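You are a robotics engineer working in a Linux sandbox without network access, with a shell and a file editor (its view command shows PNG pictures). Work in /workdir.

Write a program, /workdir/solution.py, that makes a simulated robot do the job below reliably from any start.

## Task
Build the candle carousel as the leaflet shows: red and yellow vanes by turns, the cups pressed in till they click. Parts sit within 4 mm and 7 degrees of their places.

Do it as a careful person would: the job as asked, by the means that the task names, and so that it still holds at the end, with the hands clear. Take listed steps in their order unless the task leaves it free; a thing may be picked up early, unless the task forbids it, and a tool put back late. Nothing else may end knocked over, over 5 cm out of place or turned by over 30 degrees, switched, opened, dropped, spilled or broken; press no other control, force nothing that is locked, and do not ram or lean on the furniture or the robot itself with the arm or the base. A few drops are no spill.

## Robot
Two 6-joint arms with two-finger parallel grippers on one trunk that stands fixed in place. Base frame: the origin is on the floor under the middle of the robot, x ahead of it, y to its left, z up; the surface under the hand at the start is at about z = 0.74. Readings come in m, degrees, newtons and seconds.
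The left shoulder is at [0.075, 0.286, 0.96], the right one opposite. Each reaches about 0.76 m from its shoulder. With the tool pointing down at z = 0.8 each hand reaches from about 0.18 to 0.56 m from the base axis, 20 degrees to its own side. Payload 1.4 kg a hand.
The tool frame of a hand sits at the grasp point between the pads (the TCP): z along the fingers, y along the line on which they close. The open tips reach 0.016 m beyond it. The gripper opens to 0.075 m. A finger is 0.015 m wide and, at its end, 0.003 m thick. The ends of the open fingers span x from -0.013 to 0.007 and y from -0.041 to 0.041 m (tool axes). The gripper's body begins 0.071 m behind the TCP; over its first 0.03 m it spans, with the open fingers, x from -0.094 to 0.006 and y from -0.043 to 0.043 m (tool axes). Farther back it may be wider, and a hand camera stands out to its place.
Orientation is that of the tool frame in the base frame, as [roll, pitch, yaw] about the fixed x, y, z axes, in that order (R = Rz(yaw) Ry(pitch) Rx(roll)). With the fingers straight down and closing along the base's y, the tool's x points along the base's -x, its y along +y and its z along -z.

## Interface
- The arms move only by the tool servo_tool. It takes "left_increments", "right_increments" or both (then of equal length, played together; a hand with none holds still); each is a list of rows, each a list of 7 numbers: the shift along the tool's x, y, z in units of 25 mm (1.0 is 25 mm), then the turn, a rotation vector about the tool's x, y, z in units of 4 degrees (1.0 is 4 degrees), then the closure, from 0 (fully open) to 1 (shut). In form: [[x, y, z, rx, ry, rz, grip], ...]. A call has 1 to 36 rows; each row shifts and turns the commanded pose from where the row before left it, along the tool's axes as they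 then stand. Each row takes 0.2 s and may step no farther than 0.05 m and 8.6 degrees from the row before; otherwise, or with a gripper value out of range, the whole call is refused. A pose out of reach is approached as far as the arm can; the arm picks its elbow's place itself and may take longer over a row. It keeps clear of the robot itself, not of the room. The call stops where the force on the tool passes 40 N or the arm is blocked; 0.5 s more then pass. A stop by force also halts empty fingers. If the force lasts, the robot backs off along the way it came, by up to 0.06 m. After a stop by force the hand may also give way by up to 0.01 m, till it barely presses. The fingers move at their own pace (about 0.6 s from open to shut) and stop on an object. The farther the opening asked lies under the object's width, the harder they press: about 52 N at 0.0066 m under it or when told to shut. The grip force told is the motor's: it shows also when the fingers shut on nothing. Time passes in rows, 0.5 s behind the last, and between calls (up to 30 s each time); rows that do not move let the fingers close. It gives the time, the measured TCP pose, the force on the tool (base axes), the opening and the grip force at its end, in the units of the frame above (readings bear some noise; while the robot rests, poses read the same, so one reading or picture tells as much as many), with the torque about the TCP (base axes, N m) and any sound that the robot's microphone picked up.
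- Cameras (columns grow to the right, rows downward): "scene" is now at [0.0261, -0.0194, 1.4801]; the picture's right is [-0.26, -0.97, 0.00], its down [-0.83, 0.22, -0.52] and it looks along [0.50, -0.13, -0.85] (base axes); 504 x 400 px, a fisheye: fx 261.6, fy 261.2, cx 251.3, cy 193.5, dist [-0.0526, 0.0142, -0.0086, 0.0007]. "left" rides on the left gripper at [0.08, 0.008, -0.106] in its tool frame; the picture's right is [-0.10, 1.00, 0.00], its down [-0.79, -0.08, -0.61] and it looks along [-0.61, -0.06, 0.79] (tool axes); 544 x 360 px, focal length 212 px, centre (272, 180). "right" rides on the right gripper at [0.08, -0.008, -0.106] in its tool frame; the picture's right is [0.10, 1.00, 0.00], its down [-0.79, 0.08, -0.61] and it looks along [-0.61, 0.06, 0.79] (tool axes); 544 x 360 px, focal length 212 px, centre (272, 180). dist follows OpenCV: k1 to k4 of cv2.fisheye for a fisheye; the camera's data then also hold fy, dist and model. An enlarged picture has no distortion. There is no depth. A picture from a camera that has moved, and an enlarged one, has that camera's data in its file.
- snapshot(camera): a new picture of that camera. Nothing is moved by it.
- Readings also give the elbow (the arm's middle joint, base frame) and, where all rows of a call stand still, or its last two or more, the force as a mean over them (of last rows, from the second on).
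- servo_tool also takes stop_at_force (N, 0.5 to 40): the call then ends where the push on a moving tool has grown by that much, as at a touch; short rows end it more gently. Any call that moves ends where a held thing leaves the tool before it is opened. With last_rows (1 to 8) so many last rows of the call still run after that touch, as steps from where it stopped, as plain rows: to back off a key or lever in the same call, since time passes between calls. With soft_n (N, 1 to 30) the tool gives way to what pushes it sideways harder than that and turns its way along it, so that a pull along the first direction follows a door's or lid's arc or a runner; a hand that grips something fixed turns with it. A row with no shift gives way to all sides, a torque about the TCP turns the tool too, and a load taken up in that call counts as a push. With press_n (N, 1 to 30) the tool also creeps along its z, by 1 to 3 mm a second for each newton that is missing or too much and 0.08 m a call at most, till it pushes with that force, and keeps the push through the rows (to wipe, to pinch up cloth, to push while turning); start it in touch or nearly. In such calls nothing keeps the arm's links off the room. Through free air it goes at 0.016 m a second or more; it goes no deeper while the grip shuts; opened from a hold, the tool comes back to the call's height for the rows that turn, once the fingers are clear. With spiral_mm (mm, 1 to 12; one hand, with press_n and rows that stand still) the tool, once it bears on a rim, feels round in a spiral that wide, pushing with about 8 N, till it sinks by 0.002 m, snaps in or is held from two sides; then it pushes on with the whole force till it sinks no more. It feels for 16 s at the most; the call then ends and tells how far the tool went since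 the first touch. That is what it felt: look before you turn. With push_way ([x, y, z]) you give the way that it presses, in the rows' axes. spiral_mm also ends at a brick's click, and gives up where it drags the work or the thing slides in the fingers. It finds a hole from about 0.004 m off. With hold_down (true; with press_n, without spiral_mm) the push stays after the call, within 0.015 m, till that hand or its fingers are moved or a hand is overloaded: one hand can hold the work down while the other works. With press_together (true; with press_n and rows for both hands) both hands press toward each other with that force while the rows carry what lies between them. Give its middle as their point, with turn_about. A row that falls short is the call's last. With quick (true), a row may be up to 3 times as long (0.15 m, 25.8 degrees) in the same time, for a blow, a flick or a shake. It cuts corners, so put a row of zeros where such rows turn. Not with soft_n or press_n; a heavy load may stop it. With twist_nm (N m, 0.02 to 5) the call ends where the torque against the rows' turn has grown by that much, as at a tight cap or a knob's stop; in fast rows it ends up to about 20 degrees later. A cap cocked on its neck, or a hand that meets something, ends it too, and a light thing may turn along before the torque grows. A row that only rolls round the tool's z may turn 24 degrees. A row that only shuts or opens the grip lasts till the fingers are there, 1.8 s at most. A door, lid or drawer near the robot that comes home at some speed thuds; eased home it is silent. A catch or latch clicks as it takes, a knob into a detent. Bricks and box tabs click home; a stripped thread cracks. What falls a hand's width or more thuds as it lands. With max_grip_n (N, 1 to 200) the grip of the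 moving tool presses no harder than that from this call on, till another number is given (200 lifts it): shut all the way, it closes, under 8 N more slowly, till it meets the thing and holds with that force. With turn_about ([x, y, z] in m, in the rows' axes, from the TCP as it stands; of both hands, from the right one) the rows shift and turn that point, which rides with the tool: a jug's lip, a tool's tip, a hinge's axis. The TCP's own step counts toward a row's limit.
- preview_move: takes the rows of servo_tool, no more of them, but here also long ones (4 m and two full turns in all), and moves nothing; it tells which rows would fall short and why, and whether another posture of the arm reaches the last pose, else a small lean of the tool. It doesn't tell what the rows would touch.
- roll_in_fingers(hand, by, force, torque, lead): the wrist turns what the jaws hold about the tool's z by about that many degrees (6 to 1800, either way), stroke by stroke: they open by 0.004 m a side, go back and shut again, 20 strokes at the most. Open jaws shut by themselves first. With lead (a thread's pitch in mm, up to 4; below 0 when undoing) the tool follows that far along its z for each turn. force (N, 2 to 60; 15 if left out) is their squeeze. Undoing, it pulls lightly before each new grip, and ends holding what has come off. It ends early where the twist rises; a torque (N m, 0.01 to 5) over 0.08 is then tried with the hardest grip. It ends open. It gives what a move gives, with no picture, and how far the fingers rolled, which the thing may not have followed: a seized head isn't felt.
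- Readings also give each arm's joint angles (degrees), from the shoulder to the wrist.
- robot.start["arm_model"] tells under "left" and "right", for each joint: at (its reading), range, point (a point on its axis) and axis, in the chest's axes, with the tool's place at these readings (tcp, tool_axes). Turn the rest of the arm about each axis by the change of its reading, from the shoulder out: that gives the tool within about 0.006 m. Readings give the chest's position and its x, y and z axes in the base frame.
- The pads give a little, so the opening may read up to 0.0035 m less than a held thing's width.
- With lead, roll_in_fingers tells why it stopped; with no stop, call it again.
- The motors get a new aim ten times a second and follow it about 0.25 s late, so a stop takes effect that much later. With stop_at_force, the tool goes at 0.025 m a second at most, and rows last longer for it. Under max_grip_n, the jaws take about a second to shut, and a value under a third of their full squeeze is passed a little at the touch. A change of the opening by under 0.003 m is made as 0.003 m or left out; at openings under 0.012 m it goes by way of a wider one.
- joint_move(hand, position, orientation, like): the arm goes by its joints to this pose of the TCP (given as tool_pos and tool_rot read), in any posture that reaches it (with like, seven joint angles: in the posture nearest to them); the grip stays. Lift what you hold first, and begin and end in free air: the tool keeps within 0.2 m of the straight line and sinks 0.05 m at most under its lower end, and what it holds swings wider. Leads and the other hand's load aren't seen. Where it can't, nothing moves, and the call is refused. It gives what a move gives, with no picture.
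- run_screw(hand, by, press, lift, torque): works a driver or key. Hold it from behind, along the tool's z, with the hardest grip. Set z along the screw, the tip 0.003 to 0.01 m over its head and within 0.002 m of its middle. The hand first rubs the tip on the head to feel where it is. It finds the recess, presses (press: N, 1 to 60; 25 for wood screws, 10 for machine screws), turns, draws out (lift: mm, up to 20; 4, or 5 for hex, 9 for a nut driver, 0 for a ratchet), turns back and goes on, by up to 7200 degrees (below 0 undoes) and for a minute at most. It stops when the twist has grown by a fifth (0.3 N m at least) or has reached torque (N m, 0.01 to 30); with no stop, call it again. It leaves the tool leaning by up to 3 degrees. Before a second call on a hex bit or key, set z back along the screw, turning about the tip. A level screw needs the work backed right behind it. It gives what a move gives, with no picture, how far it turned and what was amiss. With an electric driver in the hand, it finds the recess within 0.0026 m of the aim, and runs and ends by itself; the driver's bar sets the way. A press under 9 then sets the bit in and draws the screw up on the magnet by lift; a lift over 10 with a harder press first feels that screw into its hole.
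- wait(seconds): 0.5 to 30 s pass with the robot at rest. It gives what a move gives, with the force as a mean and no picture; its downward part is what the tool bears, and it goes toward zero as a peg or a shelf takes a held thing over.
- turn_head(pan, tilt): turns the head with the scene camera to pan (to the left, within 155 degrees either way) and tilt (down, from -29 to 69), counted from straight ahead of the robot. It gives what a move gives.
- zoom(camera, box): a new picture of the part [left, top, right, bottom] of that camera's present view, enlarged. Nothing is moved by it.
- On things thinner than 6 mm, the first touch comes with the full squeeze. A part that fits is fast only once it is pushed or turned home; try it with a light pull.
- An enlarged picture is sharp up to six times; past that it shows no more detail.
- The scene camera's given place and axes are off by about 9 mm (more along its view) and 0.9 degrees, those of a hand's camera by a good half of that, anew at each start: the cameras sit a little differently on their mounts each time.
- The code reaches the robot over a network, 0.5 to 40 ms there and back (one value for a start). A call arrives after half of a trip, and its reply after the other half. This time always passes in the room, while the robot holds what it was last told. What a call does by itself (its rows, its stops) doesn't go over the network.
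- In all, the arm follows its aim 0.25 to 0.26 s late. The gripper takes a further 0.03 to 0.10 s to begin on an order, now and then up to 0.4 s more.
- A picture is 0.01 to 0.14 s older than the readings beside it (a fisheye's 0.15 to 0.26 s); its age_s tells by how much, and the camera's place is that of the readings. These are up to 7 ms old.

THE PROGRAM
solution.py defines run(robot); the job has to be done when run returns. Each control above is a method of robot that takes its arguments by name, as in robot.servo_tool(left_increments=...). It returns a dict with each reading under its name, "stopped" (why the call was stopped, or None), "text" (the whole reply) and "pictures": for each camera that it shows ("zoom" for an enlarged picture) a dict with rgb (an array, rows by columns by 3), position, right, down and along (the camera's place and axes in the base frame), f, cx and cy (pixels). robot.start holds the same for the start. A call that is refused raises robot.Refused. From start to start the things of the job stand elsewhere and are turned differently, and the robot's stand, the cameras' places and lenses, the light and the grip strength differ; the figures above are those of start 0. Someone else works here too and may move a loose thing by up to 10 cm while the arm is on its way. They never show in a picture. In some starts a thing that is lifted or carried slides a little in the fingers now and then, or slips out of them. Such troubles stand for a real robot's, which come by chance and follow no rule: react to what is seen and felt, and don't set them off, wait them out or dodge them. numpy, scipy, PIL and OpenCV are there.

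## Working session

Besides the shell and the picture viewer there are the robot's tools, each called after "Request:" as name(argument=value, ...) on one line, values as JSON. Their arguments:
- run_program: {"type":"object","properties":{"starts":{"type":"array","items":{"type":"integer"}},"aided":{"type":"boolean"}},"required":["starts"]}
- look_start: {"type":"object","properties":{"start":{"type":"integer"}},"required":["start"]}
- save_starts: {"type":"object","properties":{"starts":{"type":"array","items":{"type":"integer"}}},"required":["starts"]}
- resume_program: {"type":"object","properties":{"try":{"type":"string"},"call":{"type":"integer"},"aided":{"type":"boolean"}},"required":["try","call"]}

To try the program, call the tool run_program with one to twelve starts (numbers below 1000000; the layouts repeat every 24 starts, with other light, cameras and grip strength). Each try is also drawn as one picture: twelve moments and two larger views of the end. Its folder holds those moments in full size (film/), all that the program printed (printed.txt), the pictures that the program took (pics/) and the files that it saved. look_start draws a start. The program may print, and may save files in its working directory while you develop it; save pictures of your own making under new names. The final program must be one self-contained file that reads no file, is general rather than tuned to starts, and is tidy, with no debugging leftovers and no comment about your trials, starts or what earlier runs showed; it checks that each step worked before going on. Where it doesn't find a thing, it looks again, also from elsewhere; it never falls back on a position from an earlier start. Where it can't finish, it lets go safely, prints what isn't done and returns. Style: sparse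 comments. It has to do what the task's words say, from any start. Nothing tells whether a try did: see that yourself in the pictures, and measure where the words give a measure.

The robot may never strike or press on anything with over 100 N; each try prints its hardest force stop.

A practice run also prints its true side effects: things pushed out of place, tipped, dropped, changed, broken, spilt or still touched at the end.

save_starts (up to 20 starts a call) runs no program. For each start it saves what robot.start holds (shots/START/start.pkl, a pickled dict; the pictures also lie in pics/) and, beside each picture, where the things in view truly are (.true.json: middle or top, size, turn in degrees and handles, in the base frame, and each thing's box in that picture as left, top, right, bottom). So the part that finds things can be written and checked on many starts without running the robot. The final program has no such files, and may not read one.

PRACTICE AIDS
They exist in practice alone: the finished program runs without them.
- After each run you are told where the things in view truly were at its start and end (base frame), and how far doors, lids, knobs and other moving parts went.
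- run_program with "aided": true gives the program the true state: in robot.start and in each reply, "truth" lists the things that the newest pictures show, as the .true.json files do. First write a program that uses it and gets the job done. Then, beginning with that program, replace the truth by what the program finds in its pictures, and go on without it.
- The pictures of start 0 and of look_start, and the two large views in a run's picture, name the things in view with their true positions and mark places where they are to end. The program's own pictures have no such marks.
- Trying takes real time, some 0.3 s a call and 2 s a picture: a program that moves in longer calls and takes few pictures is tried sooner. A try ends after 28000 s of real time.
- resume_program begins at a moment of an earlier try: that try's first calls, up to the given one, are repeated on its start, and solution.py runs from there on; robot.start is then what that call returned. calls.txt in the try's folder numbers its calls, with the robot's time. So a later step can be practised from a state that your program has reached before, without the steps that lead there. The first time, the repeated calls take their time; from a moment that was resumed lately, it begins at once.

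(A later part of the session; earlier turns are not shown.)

View /tmp/base_move.png

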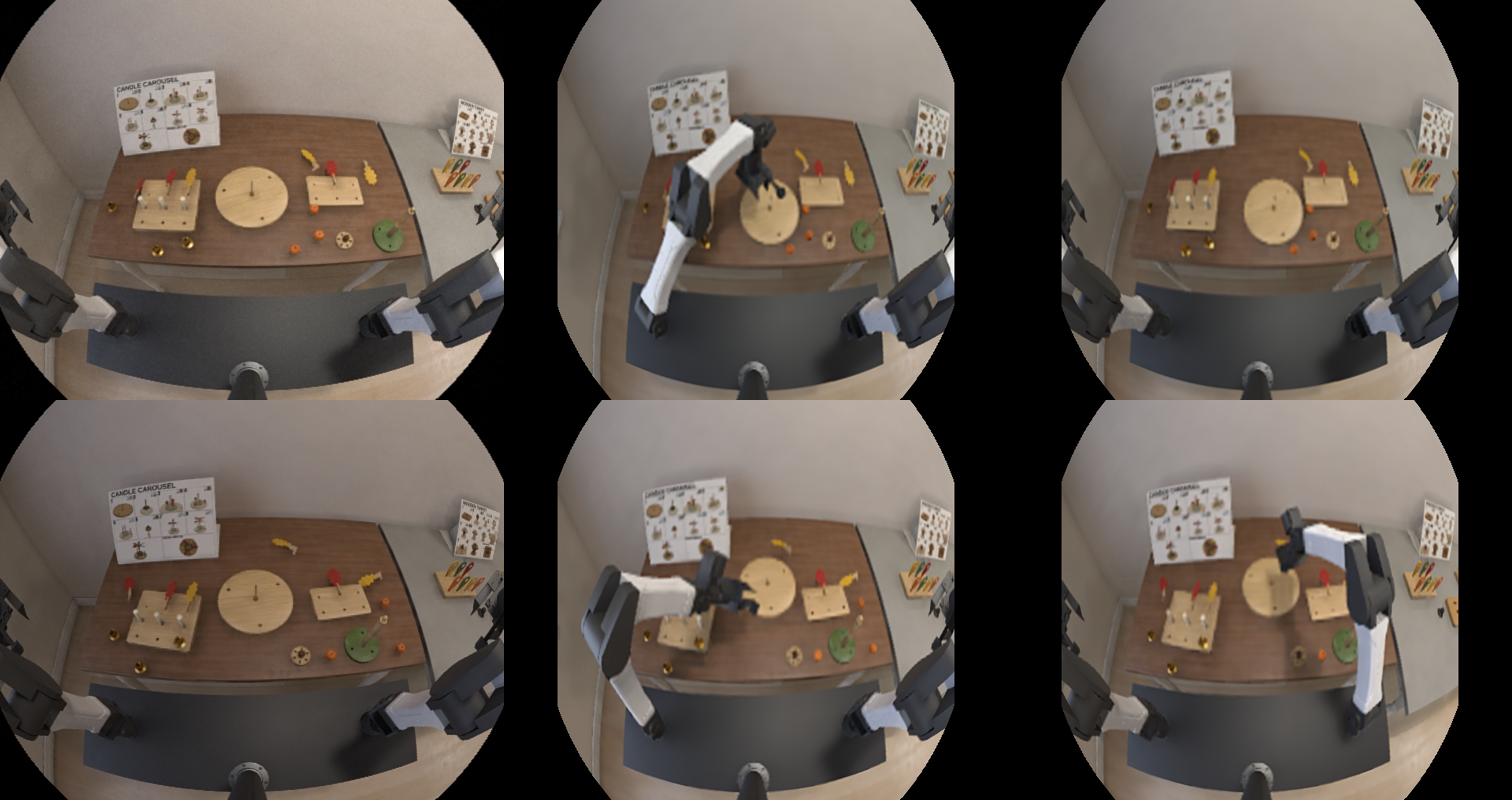

